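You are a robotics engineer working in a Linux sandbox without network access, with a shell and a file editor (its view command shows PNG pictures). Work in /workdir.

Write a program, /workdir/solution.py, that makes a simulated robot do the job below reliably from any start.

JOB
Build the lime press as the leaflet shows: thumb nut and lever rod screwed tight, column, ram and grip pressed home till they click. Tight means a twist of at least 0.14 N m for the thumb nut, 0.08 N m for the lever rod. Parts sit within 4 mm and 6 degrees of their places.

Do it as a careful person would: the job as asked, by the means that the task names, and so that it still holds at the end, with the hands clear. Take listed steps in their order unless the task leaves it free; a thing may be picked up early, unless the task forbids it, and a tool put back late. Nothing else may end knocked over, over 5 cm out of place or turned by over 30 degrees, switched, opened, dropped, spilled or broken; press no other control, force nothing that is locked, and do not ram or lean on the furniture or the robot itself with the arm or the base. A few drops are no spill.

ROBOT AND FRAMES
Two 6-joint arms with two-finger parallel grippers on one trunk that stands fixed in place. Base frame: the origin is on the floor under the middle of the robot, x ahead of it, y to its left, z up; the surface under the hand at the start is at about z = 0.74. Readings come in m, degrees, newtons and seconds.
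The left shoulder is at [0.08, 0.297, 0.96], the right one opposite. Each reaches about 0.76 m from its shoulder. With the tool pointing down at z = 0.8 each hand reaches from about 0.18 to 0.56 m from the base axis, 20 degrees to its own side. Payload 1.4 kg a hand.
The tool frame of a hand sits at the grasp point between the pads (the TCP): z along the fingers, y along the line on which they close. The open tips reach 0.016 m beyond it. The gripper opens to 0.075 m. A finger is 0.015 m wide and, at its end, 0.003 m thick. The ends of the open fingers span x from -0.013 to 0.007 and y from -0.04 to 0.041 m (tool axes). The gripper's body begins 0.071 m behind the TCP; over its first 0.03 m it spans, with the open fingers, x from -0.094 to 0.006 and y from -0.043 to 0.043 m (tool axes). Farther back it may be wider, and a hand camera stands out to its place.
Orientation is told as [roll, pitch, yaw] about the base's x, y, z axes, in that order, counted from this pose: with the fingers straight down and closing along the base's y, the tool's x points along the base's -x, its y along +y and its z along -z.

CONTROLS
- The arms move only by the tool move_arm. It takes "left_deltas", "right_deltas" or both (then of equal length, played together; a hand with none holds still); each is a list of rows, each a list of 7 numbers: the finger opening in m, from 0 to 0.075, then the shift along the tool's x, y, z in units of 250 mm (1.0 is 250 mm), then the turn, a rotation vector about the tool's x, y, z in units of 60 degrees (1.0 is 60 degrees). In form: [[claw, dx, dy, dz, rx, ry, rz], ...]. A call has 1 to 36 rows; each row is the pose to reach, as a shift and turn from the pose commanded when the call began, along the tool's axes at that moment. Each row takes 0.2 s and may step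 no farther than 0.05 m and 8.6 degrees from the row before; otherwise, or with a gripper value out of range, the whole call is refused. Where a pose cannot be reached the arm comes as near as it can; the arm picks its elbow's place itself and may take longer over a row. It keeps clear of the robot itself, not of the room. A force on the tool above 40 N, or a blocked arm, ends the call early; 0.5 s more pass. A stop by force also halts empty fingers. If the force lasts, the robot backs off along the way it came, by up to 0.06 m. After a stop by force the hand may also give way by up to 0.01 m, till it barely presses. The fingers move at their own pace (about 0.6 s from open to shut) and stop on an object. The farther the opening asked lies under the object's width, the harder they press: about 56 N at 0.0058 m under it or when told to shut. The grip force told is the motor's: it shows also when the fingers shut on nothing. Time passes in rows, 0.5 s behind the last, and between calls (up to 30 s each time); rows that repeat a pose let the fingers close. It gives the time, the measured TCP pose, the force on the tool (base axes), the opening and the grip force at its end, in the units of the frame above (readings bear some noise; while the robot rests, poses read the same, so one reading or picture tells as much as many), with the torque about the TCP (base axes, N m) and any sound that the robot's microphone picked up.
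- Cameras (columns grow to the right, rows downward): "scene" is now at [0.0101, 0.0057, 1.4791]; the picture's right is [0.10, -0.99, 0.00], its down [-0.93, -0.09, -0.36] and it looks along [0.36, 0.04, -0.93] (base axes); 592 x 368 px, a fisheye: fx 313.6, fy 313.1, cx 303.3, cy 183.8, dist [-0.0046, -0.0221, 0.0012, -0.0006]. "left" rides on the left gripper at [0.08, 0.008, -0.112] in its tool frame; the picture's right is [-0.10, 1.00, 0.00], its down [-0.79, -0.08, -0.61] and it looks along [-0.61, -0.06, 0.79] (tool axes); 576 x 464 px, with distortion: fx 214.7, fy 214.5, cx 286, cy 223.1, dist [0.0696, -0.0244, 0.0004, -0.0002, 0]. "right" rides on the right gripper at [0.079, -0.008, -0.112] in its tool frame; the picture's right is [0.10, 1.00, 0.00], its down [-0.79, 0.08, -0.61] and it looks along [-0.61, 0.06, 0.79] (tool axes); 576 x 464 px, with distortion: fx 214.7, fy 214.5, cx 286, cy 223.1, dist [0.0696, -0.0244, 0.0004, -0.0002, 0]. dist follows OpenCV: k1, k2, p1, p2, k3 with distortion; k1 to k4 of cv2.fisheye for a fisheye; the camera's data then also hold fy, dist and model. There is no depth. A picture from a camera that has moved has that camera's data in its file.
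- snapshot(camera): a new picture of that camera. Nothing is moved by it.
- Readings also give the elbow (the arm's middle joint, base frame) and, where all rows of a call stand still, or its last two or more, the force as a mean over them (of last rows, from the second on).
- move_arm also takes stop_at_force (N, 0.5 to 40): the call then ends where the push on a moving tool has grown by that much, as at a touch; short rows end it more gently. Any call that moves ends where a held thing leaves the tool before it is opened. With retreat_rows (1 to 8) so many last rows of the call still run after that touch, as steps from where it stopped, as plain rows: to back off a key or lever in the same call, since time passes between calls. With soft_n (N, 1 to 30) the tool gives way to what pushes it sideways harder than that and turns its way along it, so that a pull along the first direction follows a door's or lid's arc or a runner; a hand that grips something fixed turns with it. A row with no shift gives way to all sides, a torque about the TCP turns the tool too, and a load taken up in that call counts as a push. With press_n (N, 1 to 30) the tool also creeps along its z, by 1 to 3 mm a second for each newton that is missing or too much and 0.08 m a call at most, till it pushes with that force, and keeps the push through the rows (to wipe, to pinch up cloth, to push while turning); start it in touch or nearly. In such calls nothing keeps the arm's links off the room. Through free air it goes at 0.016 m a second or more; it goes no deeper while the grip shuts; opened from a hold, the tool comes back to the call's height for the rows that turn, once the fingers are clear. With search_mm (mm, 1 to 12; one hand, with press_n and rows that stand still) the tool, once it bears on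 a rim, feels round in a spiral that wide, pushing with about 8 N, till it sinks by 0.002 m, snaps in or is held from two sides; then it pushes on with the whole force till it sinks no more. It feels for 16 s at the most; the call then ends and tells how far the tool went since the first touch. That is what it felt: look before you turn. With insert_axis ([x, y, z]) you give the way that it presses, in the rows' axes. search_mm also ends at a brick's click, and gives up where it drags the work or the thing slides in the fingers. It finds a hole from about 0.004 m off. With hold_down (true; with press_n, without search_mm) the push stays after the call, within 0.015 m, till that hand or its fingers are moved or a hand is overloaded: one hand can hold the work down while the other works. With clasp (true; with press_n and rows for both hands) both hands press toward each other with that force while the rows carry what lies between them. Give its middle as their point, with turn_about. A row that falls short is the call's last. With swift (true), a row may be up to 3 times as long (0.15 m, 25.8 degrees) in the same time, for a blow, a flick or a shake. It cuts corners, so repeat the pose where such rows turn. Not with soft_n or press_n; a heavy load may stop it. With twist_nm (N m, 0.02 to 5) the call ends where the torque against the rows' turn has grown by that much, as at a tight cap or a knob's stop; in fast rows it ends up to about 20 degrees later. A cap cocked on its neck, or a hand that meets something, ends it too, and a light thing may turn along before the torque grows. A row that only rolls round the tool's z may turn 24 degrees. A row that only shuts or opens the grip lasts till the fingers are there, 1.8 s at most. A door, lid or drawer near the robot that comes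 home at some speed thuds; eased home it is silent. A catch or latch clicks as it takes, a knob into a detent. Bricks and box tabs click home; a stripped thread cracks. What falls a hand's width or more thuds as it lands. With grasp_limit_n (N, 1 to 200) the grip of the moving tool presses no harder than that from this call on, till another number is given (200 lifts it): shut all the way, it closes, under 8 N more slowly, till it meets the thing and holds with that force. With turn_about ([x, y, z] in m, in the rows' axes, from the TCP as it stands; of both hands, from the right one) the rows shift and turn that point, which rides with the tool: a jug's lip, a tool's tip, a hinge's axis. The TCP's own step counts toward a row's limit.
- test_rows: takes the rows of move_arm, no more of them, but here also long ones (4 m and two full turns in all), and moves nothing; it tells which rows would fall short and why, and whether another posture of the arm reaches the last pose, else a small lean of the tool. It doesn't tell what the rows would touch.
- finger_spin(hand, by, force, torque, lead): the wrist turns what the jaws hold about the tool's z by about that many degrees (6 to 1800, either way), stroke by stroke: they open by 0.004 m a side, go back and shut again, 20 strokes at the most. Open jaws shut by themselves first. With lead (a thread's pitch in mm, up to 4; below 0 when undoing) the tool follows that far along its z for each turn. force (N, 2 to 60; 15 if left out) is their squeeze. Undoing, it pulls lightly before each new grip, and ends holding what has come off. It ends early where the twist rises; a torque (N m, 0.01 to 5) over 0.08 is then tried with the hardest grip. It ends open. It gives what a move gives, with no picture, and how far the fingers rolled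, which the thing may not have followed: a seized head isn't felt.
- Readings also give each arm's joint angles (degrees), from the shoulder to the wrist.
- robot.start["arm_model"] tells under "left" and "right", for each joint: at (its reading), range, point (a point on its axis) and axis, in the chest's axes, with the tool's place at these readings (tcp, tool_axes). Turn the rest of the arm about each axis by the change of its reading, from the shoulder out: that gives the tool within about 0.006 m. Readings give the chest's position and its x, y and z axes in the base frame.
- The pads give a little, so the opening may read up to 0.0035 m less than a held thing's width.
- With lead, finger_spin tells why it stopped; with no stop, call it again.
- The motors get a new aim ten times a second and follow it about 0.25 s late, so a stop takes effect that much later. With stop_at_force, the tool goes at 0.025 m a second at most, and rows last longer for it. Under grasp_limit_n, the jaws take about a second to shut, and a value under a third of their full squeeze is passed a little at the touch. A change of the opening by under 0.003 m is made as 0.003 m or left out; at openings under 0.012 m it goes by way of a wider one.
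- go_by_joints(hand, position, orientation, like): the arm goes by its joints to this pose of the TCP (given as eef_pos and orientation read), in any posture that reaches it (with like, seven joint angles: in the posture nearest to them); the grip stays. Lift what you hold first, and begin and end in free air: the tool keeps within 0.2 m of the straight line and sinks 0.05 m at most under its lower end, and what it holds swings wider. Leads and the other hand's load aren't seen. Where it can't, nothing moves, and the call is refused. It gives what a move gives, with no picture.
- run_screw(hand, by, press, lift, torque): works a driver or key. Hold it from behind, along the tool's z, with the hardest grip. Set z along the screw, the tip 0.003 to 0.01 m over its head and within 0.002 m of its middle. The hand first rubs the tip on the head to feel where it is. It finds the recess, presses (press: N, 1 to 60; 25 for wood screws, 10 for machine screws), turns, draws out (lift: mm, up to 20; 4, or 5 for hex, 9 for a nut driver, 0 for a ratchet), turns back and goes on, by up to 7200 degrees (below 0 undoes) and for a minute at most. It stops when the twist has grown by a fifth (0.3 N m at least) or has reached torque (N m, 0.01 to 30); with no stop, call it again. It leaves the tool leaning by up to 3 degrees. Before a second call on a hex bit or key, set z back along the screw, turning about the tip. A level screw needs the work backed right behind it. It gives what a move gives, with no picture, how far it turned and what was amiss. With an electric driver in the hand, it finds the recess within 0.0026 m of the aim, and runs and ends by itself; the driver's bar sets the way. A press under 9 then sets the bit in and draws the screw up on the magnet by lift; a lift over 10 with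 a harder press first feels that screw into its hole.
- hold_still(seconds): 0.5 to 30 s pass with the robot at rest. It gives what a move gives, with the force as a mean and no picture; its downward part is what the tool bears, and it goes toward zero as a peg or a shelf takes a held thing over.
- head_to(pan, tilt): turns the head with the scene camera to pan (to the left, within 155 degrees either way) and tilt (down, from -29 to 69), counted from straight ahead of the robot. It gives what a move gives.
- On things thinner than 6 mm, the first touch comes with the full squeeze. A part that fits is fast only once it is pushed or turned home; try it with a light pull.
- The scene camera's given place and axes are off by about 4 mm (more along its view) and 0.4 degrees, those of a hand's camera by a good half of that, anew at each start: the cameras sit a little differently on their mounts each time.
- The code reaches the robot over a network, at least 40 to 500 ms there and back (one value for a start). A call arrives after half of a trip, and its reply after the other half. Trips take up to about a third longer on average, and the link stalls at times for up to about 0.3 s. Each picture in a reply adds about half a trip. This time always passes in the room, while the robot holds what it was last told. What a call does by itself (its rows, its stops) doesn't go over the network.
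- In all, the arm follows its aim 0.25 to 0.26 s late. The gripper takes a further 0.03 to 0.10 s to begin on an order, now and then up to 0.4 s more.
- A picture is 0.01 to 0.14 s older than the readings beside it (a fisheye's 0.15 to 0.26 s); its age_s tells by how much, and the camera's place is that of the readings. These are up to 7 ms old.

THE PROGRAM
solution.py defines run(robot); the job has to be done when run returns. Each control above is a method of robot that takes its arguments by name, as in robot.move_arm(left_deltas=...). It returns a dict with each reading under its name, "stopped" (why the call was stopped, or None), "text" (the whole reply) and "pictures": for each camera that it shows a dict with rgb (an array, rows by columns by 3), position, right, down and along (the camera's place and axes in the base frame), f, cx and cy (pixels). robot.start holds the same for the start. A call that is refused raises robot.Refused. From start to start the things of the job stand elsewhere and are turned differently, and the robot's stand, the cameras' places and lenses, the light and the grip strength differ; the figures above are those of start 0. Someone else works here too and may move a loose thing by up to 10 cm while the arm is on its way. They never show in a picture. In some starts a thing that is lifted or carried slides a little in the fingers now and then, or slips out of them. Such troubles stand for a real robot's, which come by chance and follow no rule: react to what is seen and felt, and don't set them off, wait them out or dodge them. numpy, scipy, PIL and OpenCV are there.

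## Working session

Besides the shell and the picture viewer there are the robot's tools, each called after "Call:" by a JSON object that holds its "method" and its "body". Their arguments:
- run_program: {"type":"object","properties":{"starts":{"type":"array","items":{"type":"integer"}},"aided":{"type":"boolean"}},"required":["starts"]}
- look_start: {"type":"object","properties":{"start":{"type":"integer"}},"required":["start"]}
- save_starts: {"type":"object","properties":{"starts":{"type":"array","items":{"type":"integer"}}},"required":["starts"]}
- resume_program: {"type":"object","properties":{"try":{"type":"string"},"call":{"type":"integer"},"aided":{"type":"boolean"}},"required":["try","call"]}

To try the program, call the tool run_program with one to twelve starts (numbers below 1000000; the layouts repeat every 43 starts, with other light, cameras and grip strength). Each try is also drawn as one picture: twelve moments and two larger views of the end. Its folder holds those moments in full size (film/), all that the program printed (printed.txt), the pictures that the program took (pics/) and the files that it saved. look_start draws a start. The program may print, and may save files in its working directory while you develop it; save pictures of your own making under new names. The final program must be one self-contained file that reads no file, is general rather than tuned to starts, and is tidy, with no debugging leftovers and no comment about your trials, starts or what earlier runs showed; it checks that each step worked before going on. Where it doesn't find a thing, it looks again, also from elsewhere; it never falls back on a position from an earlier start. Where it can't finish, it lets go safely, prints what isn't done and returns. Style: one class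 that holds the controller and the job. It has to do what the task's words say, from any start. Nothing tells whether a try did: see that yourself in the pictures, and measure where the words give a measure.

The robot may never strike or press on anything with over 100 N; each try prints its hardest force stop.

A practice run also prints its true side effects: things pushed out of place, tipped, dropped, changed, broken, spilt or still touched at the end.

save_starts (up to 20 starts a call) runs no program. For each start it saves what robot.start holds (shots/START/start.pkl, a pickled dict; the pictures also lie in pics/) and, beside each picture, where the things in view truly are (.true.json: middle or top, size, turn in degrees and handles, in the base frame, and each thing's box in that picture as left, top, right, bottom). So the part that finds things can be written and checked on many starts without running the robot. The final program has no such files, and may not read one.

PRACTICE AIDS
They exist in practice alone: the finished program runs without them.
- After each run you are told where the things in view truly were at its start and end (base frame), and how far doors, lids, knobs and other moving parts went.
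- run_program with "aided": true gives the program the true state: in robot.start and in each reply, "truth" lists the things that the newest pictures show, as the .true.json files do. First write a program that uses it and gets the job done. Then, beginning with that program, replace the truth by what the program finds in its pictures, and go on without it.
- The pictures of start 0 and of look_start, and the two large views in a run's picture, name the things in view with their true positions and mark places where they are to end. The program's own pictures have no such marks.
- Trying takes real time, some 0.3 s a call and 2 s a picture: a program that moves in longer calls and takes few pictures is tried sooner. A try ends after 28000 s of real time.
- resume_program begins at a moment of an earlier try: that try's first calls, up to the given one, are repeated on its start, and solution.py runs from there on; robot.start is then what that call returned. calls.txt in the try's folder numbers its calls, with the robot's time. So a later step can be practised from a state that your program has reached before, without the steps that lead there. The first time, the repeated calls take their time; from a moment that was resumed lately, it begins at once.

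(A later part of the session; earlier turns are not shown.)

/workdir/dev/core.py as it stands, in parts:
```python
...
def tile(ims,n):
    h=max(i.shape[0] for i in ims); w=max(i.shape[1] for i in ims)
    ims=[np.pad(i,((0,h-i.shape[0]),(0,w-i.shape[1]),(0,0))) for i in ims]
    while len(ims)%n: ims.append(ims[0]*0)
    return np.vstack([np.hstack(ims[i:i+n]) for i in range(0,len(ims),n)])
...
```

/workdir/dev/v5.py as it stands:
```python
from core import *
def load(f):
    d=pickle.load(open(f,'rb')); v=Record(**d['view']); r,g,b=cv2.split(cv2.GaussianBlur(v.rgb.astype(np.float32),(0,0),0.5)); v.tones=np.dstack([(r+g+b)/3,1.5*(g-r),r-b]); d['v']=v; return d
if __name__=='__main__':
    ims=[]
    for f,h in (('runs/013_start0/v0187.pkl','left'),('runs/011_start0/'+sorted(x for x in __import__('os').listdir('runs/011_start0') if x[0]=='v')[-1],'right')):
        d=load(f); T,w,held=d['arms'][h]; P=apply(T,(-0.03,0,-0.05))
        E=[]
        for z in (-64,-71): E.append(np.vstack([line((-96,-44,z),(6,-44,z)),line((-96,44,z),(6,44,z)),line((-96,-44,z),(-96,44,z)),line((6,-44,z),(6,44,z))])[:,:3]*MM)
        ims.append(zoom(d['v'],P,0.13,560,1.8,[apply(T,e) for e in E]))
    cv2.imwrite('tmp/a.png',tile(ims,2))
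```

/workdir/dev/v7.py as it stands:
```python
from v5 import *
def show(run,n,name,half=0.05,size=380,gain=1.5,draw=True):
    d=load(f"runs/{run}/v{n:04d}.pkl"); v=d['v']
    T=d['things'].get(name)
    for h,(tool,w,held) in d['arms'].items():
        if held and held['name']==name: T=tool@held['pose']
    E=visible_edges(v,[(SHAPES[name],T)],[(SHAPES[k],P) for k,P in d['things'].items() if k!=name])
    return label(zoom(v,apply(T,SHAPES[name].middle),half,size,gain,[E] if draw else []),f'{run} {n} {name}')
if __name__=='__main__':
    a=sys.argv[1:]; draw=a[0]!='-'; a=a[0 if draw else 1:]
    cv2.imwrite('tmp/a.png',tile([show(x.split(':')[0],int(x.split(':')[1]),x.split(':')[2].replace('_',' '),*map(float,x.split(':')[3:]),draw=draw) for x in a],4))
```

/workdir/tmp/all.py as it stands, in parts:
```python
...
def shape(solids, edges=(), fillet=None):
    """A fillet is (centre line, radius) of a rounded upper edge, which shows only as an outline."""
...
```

```bash
cd /workdir; cut -c1-300 runs/023_start1/log.txt | head -40; echo; cut -c1-300 runs/023_start3/log.txt | head -40
```

```text
survey {'holder': '[1.1 -1.1 -0.0]old', 'ring arm': '[-0.0 1.0 -0.0]', 'gear head': '[-0.8 1.0 -0.0]', 'sleeve': '[-0.3 2.4 0.0]', 'grip': '[0.4 -0.6 -0.4]', 'cup': '[-0.8 -0.1 0.0]', 'strainer': '[-1.9 1.8 0.5]', 'dome': '[0.5 0.6 -0.0]', 'nut': '[1.6 -0.5 -0.3]'} True
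== state survey 47 t 147.3
--- column  left (0, 35, 0) score 5.7 stop None cpu 0.1 t 147.3
   part 50 column error [1.3 -1.0 -0.0] -> [0.4 1.0 -0.1] holder~0.45 column 0.59/295
   load 61  est [-7.5 -55.9 55.7 -9.4 3.8 -2.8] true [3.0 -67.0 25.0] yaw -3 tilt 23 column 0.20/286 column 0.21/287 base 0.37/106 column 0.21/287 base 0.41/484 column 0.37/260
   probe 72 [22.0 3.6 41.8 -0.4 -3.0 1.9] F [-3.8, 1.1, 5.1] w 0.0218
   stir 73 [24.8 -9.1 46.3 -2.6 -3.8 0.5] F [2.1, -0.9, 7.7] w 0.0194
   load 75 touch est [25.1 -9.3 46.2 -2.7 -3.8 0.5] true [11.0 -52.0 16.0] yaw 15 tilt 34 column 0.15/289 column 0.16/331 base 0.00/0 column 0.14/289 base 0.45/484 column 0.19/281
   load 78  est [27.7 -13.5 48.9 -2.7 -4.4 -0.0] true [12.0 -53.0 17.0] yaw 15 tilt 33 column 0.16/306 column 0.15/306 base 0.00/0 column 0.15/323 base 0.44/484 column 0.16/262
   >> 82 ['stopped in row 1 (left hand): the held thing left the tool; the commanded pose is now the measured one']
!!! trouble 83 the left arm fell short: stopped in row 1 (left hand): the held thing left the tool; the commanded pose is now the measured one
== state trouble 83 t 217.4
   search column 85 {'name': 'square column', 'centre': [0.437, 0.124, 0.798], 'size': [0.026, 0.026, 0.198], 'yaw': 90.0, 'tilt': 93, 'foot_top_z': [0.78, 0.817], 'n': 85}
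== state search 85 t 219.8
   found [-12.3 -20.5 41.0] tilt 0 {'name': 'square column', 'centre': [0.437, 0.124, 0.798], 'size': [0.026, 0.026, 0.198], 'yaw': 90.0, 'tilt': 93, 'foot_top_z': [0.78, 0.817], 'n': 94}
--- column  left (0, 25, 0) score 6.0 stop None cpu 0.1 t 258.7
   part 96 column error [-12.3 -20.5 41.0] -> None column~0.23 column~0.22 column~0.25 column~0.22
!!! trouble 96 the column is not where it was
== state trouble 96 t 270.2
   search column 96 {'name': 'square column', 'centre': [0.437, 0.124, 0.798], 'size': [0.026, 0.026, 0.198], 'yaw': 90.0, 'tilt': 93, 'foot_top_z': [0.78, 0.817], 'n': 96}
== state search 96 t 270.2
   found [11.7 -118.3 41.0] tilt 180 {'name': 'square column', 'centre': [0.437, 0.124, 0.798], 'size': [0.026, 0.026, 0.198], 'yaw': 90.0, 'tilt': 93, 'foot_top_z': [0.78, 0.817], 'n': 104}
!!! trouble 104 neither hand can bring the column to its place
== state trouble 104 t 302.2
!!! trouble 104 neither hand can bring the column to its place
== state trouble 104 t 302.2
!!! trouble 104 neither hand can bring the column to its place
== state trouble 104 t 302.2
!!! trouble 104 neither hand can bring the column to its place
== state trouble 104 t 302.2
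Traceback (most recent call last):
  File "solution.py", line 1878, in run
    try: s.build()
         ~~~~~~~^^
  File "solution.py", line 1762, in build
    self.persist(self.install, name)
    ~~~~~~~~~~~~^^^^^^^^^^^^^^^^^^^^
  File "solution.py", line 1740, in persist
    return step(*arguments)
  File "solution.py", line 1871, in install

survey {'holder': '[0.2 0.2 -0.0]old', 'ring arm': '[-0.5 3.4 -0.0]', 'gear head': '[1.0 0.8 -0.0]', 'sleeve': '[-1.2 -0.4 -0.0]', 'grip': '[-0.4 -1.1 -0.4]', 'cup': '[-0.2 0.3 0.0]', 'strainer': '[-0.3 0.6 0.5]', 'dome': '[-0.2 -0.6 -0.0]', 'nut': '[2.6 -3.2 -0.3]'} True
== state survey 45 t 147.1
--- column  left (1, 25, 0) score 6.0 stop None cpu 0.1 t 147.1
   part 47 column error [0.8 -0.3 -0.0] -> [0.3 1.3 0.0] holder~0.41 holder~0.41 holder~0.19 column 0.54/232
   load 58  est [-2.7 2.6 36.3 0.4 -0.0 -0.4] true [-3.0 1.0 36.0] yaw 0 tilt 1 column 0.54/187 column 0.55/194 base 0.59/271 column 0.55/188 base 0.60/260 column 0.59/246
   probe 61 [-1.1 -0.2 24.4 -0.1 0.2 0.3] F [-1.1, -0.4, -0.1] w 0.0177
== state columnin 61 t 190.5
   lowered 62 [-1.8 0.2 1.4 -0.0 0.1 -0.1] F [1.5, 0.3, 0.6] w 0.0177 [-1.0 0.0 1.0] yaw 0 tilt 1
   press 9 65 [-2.6 1.0 -0.0 0.1 0.1 -0.1] F [-3.1, 1.0, 7.1] w 0.0174
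   press 14 66 [-3.3 1.4 -1.0 0.1 0.3 -0.1] F [-0.7, -0.5, 11.5] w 0.0174
   >> 67 ['heard: snap']
   press 19 67 [-2.3 1.2 -2.9 0.2 0.2 -0.3] F [0.8, 0.0, 15.8] w 0.0177
   press 0 68 [1.4 -0.2 -0.4 -0.1 -0.5 -0.2] F [0.8, -0.2, 1.1] w 0.0174
   seated column True [1.0 0.1 -1.0 -0.2 -0.3 -0.4] true [0.0 0.0 -0.0] yaw 0 tilt 0 base 0.55/245 column 0.60/242 base 0.61/491 column 0.46/275
== state column 72 t 202.3
--- cup  right (0, 35, 0) score 5.3 stop None cpu 0.3 t 202.3
   part 75 cup error [-0.2 0.3 0.0] -> [-0.3 -0.3 0.0] cup~0.53
!!! trouble 78 the right arm fell short: a pose was out of reach
== state trouble 78 t 217.7
--- cup  right (0, 35, 0) score 5.3 stop None cpu 0.3 t 217.7
   part 80 cup error [-0.3 -0.3 0.0] -> [-0.6 -0.4 0.1] cup~0.51
!!! trouble 83 the right arm fell short: a pose was out of reach
== state trouble 83 t 222.9
--- cup  right (0, 35, 0) score 5.3 stop None cpu 0.3 t 222.9
   part 85 cup error [-0.6 -0.4 0.1] -> [-0.5 -0.7 0.1] cup~0.54
!!! trouble 88 the right arm fell short: a pose was out of reach
== state trouble 88 t 228.3
--- cup  right (0, 35, 0) score 5.3 stop None cpu 0.3 t 228.3
   part 90 cup error [-0.5 -0.7 0.1] -> [-0.4 0.5 0.1] cup~0.49
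!!! trouble 93 the right arm fell short: a pose was out of reach
== state trouble 93 t 233.6
--- cup  right (0, 35, 0) score 5.3 stop None cpu 0.3 t 233.6
   part 95 cup error [-0.4 0.5 0.1] -> [-0.6 0.1 0.1] cup~0.52
!!! trouble 98 the right arm fell short: a pose was out of reach
== state trouble 98 t 239.0
--- cup  right (0, 35, 0) score 5.3 stop None cpu 0.3 t 239.0
   part 100 cup error [-0.6 0.1 0.1] -> [-0.8 -0.0 0.1] cup~0.53
!!! trouble 103 the right arm fell short: a pose was out of reach
== state trouble 103 t 244.4
Traceback (most recent call last):
```

```bash
cd /workdir; cat runs/023_start1/calls.txt | sed -n 48,66p | cut -c1-250; echo; cat runs/023_start3/calls.txt | sed -n 74,80p | cut -c1-400; ls runs/023_start1 runs/023_start1/film
```

```text
48 162.5 s move_arm
49 163.3 s move_arm
50 163.5 s snapshot
51 165.0 s move_arm
52 166.9 s move_arm
53 167.8 s move_arm
54 168.7 s move_arm
55 170.6 s move_arm
56 172.6 s move_arm
57 177.1 s move_arm
58 179.8 s move_arm
59 187.1 s move_arm
60 187.3 s snapshot
61 187.6 s snapshot
62 191.1 s move_arm
63 192.1 s move_arm
64 193.3 s move_arm
65 194.1 s move_arm
66 195.0 s move_arm

74 214.6 s move_arm
75 214.8 s snapshot
76 216.0 s move_arm
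77 216.8 s move_arm
78 217.7 s go_by_joints
79 219.8 s move_arm
80 220.0 s snapshot
runs/023_start1:
calls.txt
film
film.png
log.txt
pics
printed.txt
solution.py
state_search_85.pkl
state_search_96.pkl
state_survey_47.pkl
state_trouble_104.pkl
state_trouble_83.pkl
state_trouble_96.pkl
v0009.pkl
v0011.pkl
v0013.pkl
v0016.pkl
v0018.pkl
v0021.pkl
v0023.pkl
v0025.pkl
v0029.pkl
v0031.pkl
v0034.pkl
v0036.pkl
v0038.pkl
v0041.pkl
v0044.pkl
v0047.pkl
v0050.pkl
v0060.pkl
v0061.pkl
v0074.pkl
v0075.pkl
v0077.pkl
v0078.pkl
v0088.pkl
v0090.pkl
v0093.pkl
v0096.pkl
v0098.pkl
v0100.pkl
v0103.pkl
v0105.pkl

runs/023_start1/film:
00_0s.png
01_17s.png
02_37s.png
03_67s.png
04_90s.png
05_117s.png
06_146s.png
07_173s.png
08_208s.png
09_245s.png
10_277s.png
11_314s.png
```

View /workdir/runs/023_start1/film.png

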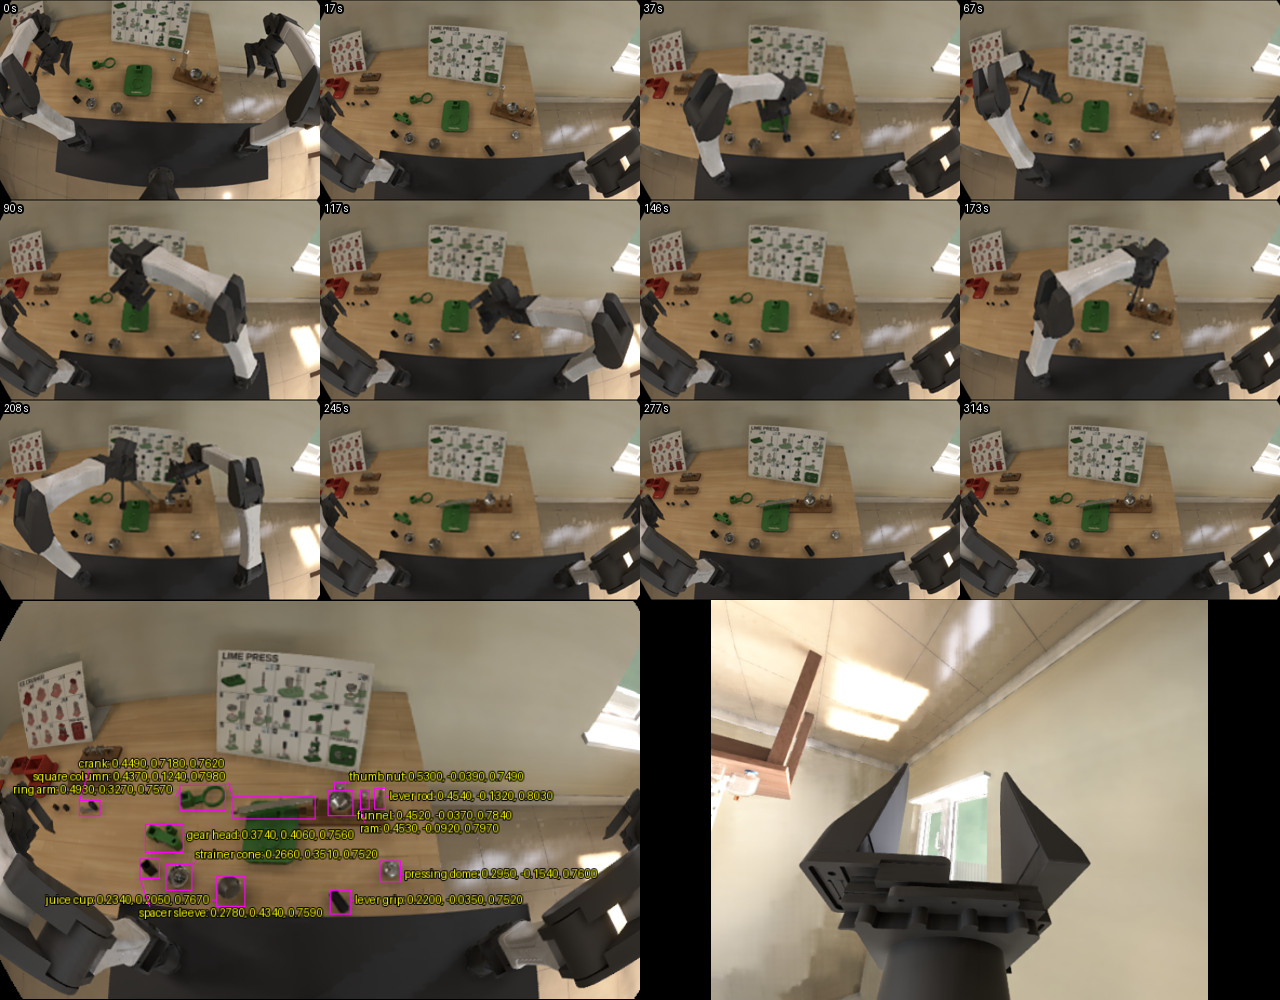

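```bash
cd /workdir; cut -c1-250 runs/023_start2/log.txt | grep -v "^==" | sed -n 2,62p
```

```text
--- column  right (0, 25, 0) score 6.0 stop None cpu 0.1 t 151.9
   part 48 column error [1.0 -1.9 0.0] -> [0.8 -0.2 -0.1] holder~0.41 holder~0.41 column 0.52/294
   load 59  est [-2.1 1.4 34.6 0.4 0.2 -0.1] true [-2.0 1.0 34.0] yaw 0 tilt 0 column 0.56/223 column 0.57/222 base 0.60/268 column 0.56/223 base 0.56/252 column 0.54/197
   probe 70 [-1.4 -1.5 25.7 -0.3 -0.2 0.3] F [-2.4, -1.2, -1.5] w 0.0176
   stir 71 [-2.5 -0.8 20.1 0.0 0.6 -0.4] F [0.2, -0.9, -2.5] w 0.0176
   lowered 72 [-2.8 -0.7 4.6 0.1 0.4 -0.3] F [3.4, 2.2, -0.3] w 0.0176 [-1.0 0.0 4.0] yaw 0 tilt 1
   press 9 75 [-4.6 -0.6 0.3 -0.1 0.7 -0.2] F [0.0, 0.5, 3.9] w 0.0175
   press 14 76 [-6.0 0.4 -1.5 0.0 1.1 -0.1] F [-0.6, -0.4, 10.6] w 0.0175
   press 19 77 [-7.7 -0.1 -2.5 0.0 1.4 -0.1] F [-0.6, -0.2, 16.0] w 0.0175
   >> 78 ['heard: snap']
   press 24 78 [-8.6 -0.2 -4.9 -0.0 1.6 -0.1] F [0.8, -0.2, 19.7] w 0.0175
   press 0 79 [-2.3 0.9 0.3 0.3 0.5 -0.3] F [-5.2, -2.2, -4.3] w 0.0175
   seated column True [-0.4 -0.1 -0.4 0.2 0.5 -0.3] true [0.0 0.0 -0.0] yaw 0 tilt 0 base 0.56/235 column 0.55/246 base 0.59/481 column 0.52/220
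--- cup  right (0, 35, 0) score 5.7 stop None cpu 0.3 t 213.6
   part 87 cup error [-1.3 -0.4 0.0] -> [-0.1 -0.3 0.0] cup~0.49
   load 98  est [-2.4 1.3 14.2 -0.1 0.4 0.2] true [-2.0 1.0 14.0] yaw -52 tilt 1 cup 0.67/115 cup 0.68/115 press 0.62/409 cup 0.67/115 press 0.57/297 cup 0.39/114
   probe 109 [-0.8 -0.3 0.7 0.1 0.4 0.2] F [-0.7, -0.2, -0.3] w 0.0518
   stir 110 [-0.3 0.3 0.0 -0.1 0.4 -0.1] F [0.5, -1.0, 1.9] w 0.0518
   load 112 touch est [-1.0 0.1 0.3 -0.1 0.5 -0.1] true [-1.0 0.0 0.0] yaw -52 tilt 1 cup 0.67/75 cup 0.67/74 press 0.59/402 cup 0.65/74 press 0.57/281 cup 0.48/73
   lowered 112 [-1.0 0.1 0.3 -0.1 0.5 -0.1] F [0.5, -1.0, 1.9] w 0.0518 [-1.0 0.0 0.0] yaw -52 tilt 1
   seated cup True [-1.4 0.0 0.2 0.0 0.2 -0.1] true [-1.0 0.0 0.0] yaw -52 tilt 0 press 0.62/499 cup 0.63/126 press 0.58/278 cup 0.46/128
--- ring arm  left (1, 45, 0) score 4.6 stop None cpu 0.1 t 279.7
   part 120 ring arm error [-0.8 0.9 -0.0] -> [-0.8 -0.1 -0.0] ring arm~0.54
   load 136  est [-2.5 -0.1 115.7 1.9 2.1 -0.7] true [-2.0 0.0 117.0] yaw -1 tilt 3 ring arm 0.46/258 ring arm 0.46/258 press 0.60/387 ring arm 0.46/258 press 0.49/222 ring arm 0.52/392
   probe 146 [-0.7 1.7 101.8 0.8 0.9 -0.1] F [0.3, -0.4, 0.3] w 0.0211
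   stir 147 [-0.3 0.4 84.6 1.2 2.2 -0.8] F [3.8, -4.2, -0.7] w 0.0211
   lowered 150 [-0.7 0.2 -1.1 0.3 0.8 -0.4] F [0.6, 0.0, 1.6] w 0.0211 [0.0 1.0 0.0] yaw -1 tilt 0
   seated ring arm True [0.5 0.1 0.3 0.3 -0.6 -0.0] true [0.0 0.0 -1.0] yaw 0 tilt 1 press 0.61/210 ring arm 0.52/356 press 0.54/143 ring arm 0.56/309
--- funnel  right (0, 25, 0) score 4.5 stop None cpu 0.2 t 344.9
   part 159 funnel error [2.8 0.0 -0.0] -> [0.9 0.1 -0.2] holder~0.42 funnel 0.43/167
   load 169  est [-1.9 1.3 36.5 0.4 -0.3 -0.0] true [-1.0 2.0 36.0] yaw 90 tilt 1 funnel 0.58/133 funnel 0.58/132 press 0.57/430 funnel 0.57/133 ring arm 0.52/195 press 0.54/334 funnel 0.39/181 ring arm 0.52/394
   probe 175 [1.5 1.4 11.2 0.6 -1.1 -0.2] F [-1.2, -0.1, 2.7] w 0.0556
   stir 176 [-2.4 -1.7 5.1 -0.3 0.1 -0.0] F [1.8, 0.9, 1.7] w 0.0556
   load 178 touch est [-6.9 -3.9 8.1 -1.8 0.7 0.0] true [-1.0 -1.0 5.0] yaw 90 tilt 1 funnel 0.56/93 funnel 0.62/92 press 0.61/405 funnel 0.64/92 ring arm 0.52/179 press 0.56/337 funnel 0.15/108 ring arm 0.49/309
   load 181  est [-1.0 1.2 15.8 0.0 -0.8 0.5] true [4.0 4.0 12.0] yaw 91 tilt 3 funnel 0.47/130 funnel 0.46/130 press 0.59/402 funnel 0.48/130 ring arm 0.51/211 press 0.56/341 funnel 0.16/155 ring arm 0.50/336
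   probe 192 [2.2 1.9 15.8 0.1 -0.5 -1.1] F [-5.0, -2.3, 4.1] w 0.0556
   stir 193 [-1.7 -0.4 13.7 -0.1 -0.6 -1.0] F [1.6, 0.9, 3.9] w 0.0556
   load 195 touch est [-0.8 -0.5 14.3 -0.2 -0.8 -1.0] true [4.0 2.0 11.0] yaw 89 tilt 3 funnel 0.47/130 funnel 0.47/131 press 0.60/412 funnel 0.47/130 ring arm 0.49/227 press 0.57/340 funnel 0.14/151 ring arm 0.49/334
   load 198  est [-1.1 0.0 14.3 -0.2 -0.8 -0.2] true [4.0 3.0 11.0] yaw 90 tilt 3 funnel 0.47/130 funnel 0.48/130 press 0.59/406 funnel 0.47/130 ring arm 0.52/214 press 0.57/339 funnel 0.20/152 ring arm 0.49/333
   probe 209 [0.2 0.7 13.6 0.1 -1.1 -0.3] F [-1.7, -0.2, 6.4] w 0.0556
   stir 210 [-1.9 -1.0 12.8 -0.4 -0.9 -0.6] F [-1.9, -1.9, 2.2] w 0.0556
   load 212 touch est [-1.6 -0.5 13.5 -0.4 -1.2 -0.6] true [3.0 2.0 11.0] yaw 89 tilt 3 funnel 0.47/130 funnel 0.47/130 press 0.58/412 funnel 0.47/130 ring arm 0.48/218 press 0.50/346 funnel 0.22/136 ring arm 0.22/333
   load 215  est [1.1 1.4 15.5 -0.3 -1.2 -0.6] true [5.0 4.0 13.0] yaw 89 tilt 3 funnel 0.49/130 funnel 0.49/130 press 0.57/406 funnel 0.49/130 ring arm 0.53/216 press 0.00/0 funnel 0.00/0 ring arm 0.00/0
   probe 226 [1.4 1.3 14.4 -0.3 -1.4 -0.4] F [-4.2, -2.2, 7.8] w 0.0556
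   stir 227 [1.0 0.9 14.9 0.4 -1.2 -0.6] F [-0.9, -0.8, 4.7] w 0.0556
   load 229 touch est [1.3 1.5 14.9 0.7 -1.5 -0.6] true [5.0 4.0 12.0] yaw 89 tilt 3 funnel 0.47/129 funnel 0.47/129 press 0.58/408 funnel 0.47/129 ring arm 0.54/215 press 0.00/0 funnel 0.00/0 ring arm 0.00/0
   load 232  est [1.3 1.5 15.1 0.2 -1.3 -0.6] true [6.0 4.0 12.0] yaw 89 tilt 3 funnel 0.46/129 funnel 0.46/130 press 0.60/403 funnel 0.46/129 ring arm 0.55/217 press 0.00/0 funnel 0.00/0 ring arm 0.00/0
   probe 241 [2.0 0.8 14.2 -0.0 -1.5 -0.5] F [-4.1, -2.1, 10.4] w 0.0556
   stir 242 [2.0 -0.0 14.6 -0.0 -1.4 -0.8] F [-1.7, 0.1, 4.8] w 0.0556
   load 244 touch est [2.1 0.0 14.4 -0.0 -1.4 -0.8] true [6.0 4.0 12.0] yaw 89 tilt 3 funnel 0.49/129 funnel 0.48/128 press 0.00/0 funnel 0.00/0 ring arm 0.00/0 press 0.00/0 funnel 0.00/0 ring arm 0.00/0
   load 247  est [2.3 -0.0 15.3 -0.3 -1.2 -1.2] true [6.0 4.0 12.0] yaw 89 tilt 3 funnel 0.48/130 funnel 0.48/127 press 0.00/0 funnel 0.00/0 ring arm 0.00/0 press 0.00/0 funnel 0.00/0 ring arm 0.00/0
   probe 255 [2.1 0.2 14.0 -0.1 -1.5 -0.6] F [-6.0, -0.4, 11.9] w 0.0556
   stir 256 [2.6 -1.7 14.0 0.3 -1.6 -1.0] F [-2.0, -0.1, 6.6] w 0.0556
   load 258 touch est [2.5 -1.8 14.1 0.3 -1.6 -1.0] true [6.0 3.0 12.0] yaw 89 tilt 4 funnel 0.48/126 funnel 0.48/126 press 0.00/0 funnel 0.00/0 ring arm 0.00/0 press 0.00/0 funnel 0.00/0 ring arm 0.00/0
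   load 261  est [2.3 -0.8 14.6 -0.3 -1.5 -1.2] true [6.0 3.0 12.0] yaw 89 tilt 4 funnel 0.47/126 funnel 0.47/126 press 0.00/0 funnel 0.00/0 ring arm 0.00/0 press 0.00/0 funnel 0.00/0 ring arm 0.00/0
   probe 272 [1.3 1.6 13.7 -0.6 -1.6 -1.1] F [-7.4, -6.9, 9.8] w 0.0556
   stir 273 [0.8 0.4 11.6 -0.8 -1.6 -0.9] F [-0.1, -1.2, 9.0] w 0.0556
   load 275 touch est [0.4 0.4 11.5 -0.8 -1.6 -0.9] true [6.0 3.0 10.0] yaw 89 tilt 9 funnel 0.45/125 funnel 0.48/109 press 0.00/0 funnel 0.00/0 ring arm 0.00/0 press 0.00/0 funnel 0.00/0 ring arm 0.00/0
   load 278  est [1.0 0.2 12.5 -0.8 -1.7 -0.8] true [6.0 3.0 10.0] yaw 89 tilt 9 funnel 0.45/125 funnel 0.48/112 press 0.00/0 funnel 0.00/0 ring arm 0.00/0 press 0.00/0 funnel 0.00/0 ring arm 0.00/0
!!! trouble 278 the funnel does not find its way in
Traceback (most recent call last):
```

```bash
cd /workdir; grep -n ">>" runs/023_start3/log.txt | head; cat runs/023_start3/printed.txt | head -5; python3 dev/v7.py 023_start3:75:cup:0.2 023_start1:50:column:0.15 023_start0:228:funnel 023_start0:229:funnel
```

```text
11:   >> 67 ['heard: snap']
Trouble: the right arm fell short: a pose was out of reach
Trouble: the right arm fell short: a pose was out of reach
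Trouble: the right arm fell short: a pose was out of reach
Trouble: the right arm fell short: a pose was out of reach
Trouble: the right arm fell short: a pose was out of reach
```

View /workdir/tmp/a.png

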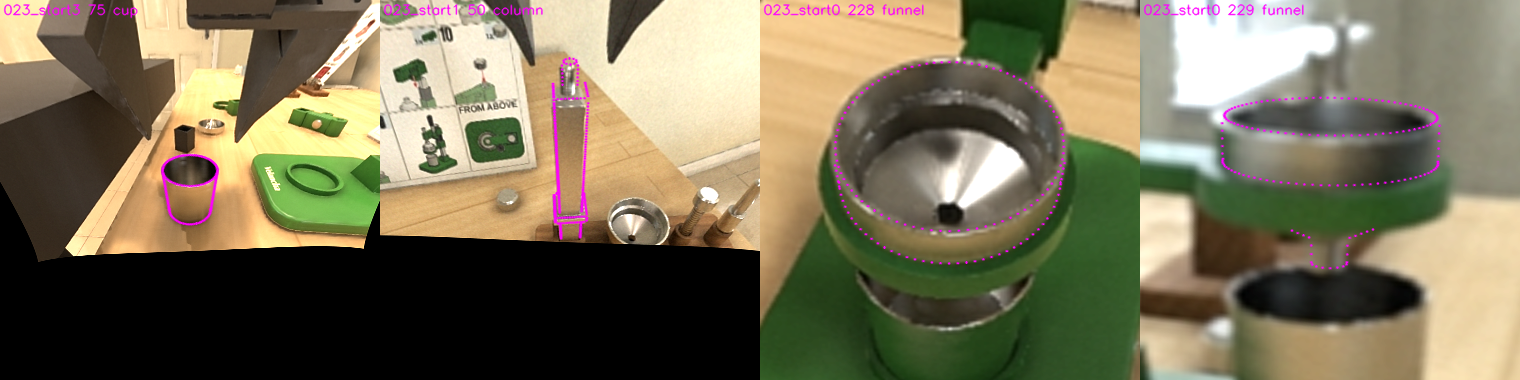

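```bash
cd /workdir; python3 - <<'E'
import cv2,sys
sys.path.insert(0,'dev')
from v5 import *
a=cv2.imread('runs/023_start1/film/07_173s.png'); print(a.shape)
h,w=a.shape[:2]
a=cv2.resize(a[int(h*.15):int(h*.7),int(w*.4):int(w*.8)],None,fx=2.3,fy=2.3,interpolation=cv2.INTER_CUBIC)
ims=[a]
for n in (60,61):
    d=load(f'runs/023_start1/v{n:04d}.pkl'); ims.append(np.ascontiguousarray(d['v'].rgb[...,::-1])); print({k:(t['centre'],t['tilt']) for k,t in d['truth'].items()})
cv2.imwrite('tmp/a.png',tile(ims,3))
E
```

```text
(400, 640, 3)
{'cup': ([0.234, 0.205, 0.767], 0), 'ring arm': ([0.493, 0.327, 0.757], 0), 'funnel': ([0.44, -0.04, 0.784], 1), 'strainer': ([0.266, 0.351, 0.752], 0), 'dome': ([0.295, -0.154, 0.76], 0), 'sleeve': ([0.278, 0.434, 0.759], 0), 'gear head': ([0.374, 0.406, 0.756], 0), 'column': ([0.448, 0.063, 0.884], 23), 'nut': ([0.53, -0.039, 0.749], 0), 'ram': ([0.434, -0.094, 0.797], 0), 'rod': ([0.43, -0.134, 0.803], 0), 'grip': ([0.22, -0.035, 0.752], 88), 'holder': ([0.439, -0.046, 0.767], 0), 'base': ([0.395, 0.13, 0.764], 0), 'leaflet': ([0.711, 0.095, 0.873], 0)}
{'cup': ([0.234, 0.205, 0.767], 0), 'ring arm': ([0.493, 0.327, 0.757], 0), 'funnel': ([0.44, -0.04, 0.784], 1), 'strainer': ([0.266, 0.351, 0.752], 0), 'dome': ([0.295, -0.154, 0.76], 0), 'sleeve': ([0.278, 0.434, 0.759], 0), 'gear head': ([0.374, 0.406, 0.756], 0), 'column': ([0.448, 0.063, 0.884], 23), 'nut': ([0.53, -0.039, 0.749], 0), 'ram': ([0.434, -0.094, 0.797], 0), 'rod': ([0.43, -0.134, 0.803], 0), 'grip': ([0.22, -0.035, 0.752], 88), 'holder': ([0.439, -0.046, 0.767], 0), 'base': ([0.395, 0.13, 0.764], 0), 'leaflet': ([0.711, 0.095, 0.873], 0)}
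```

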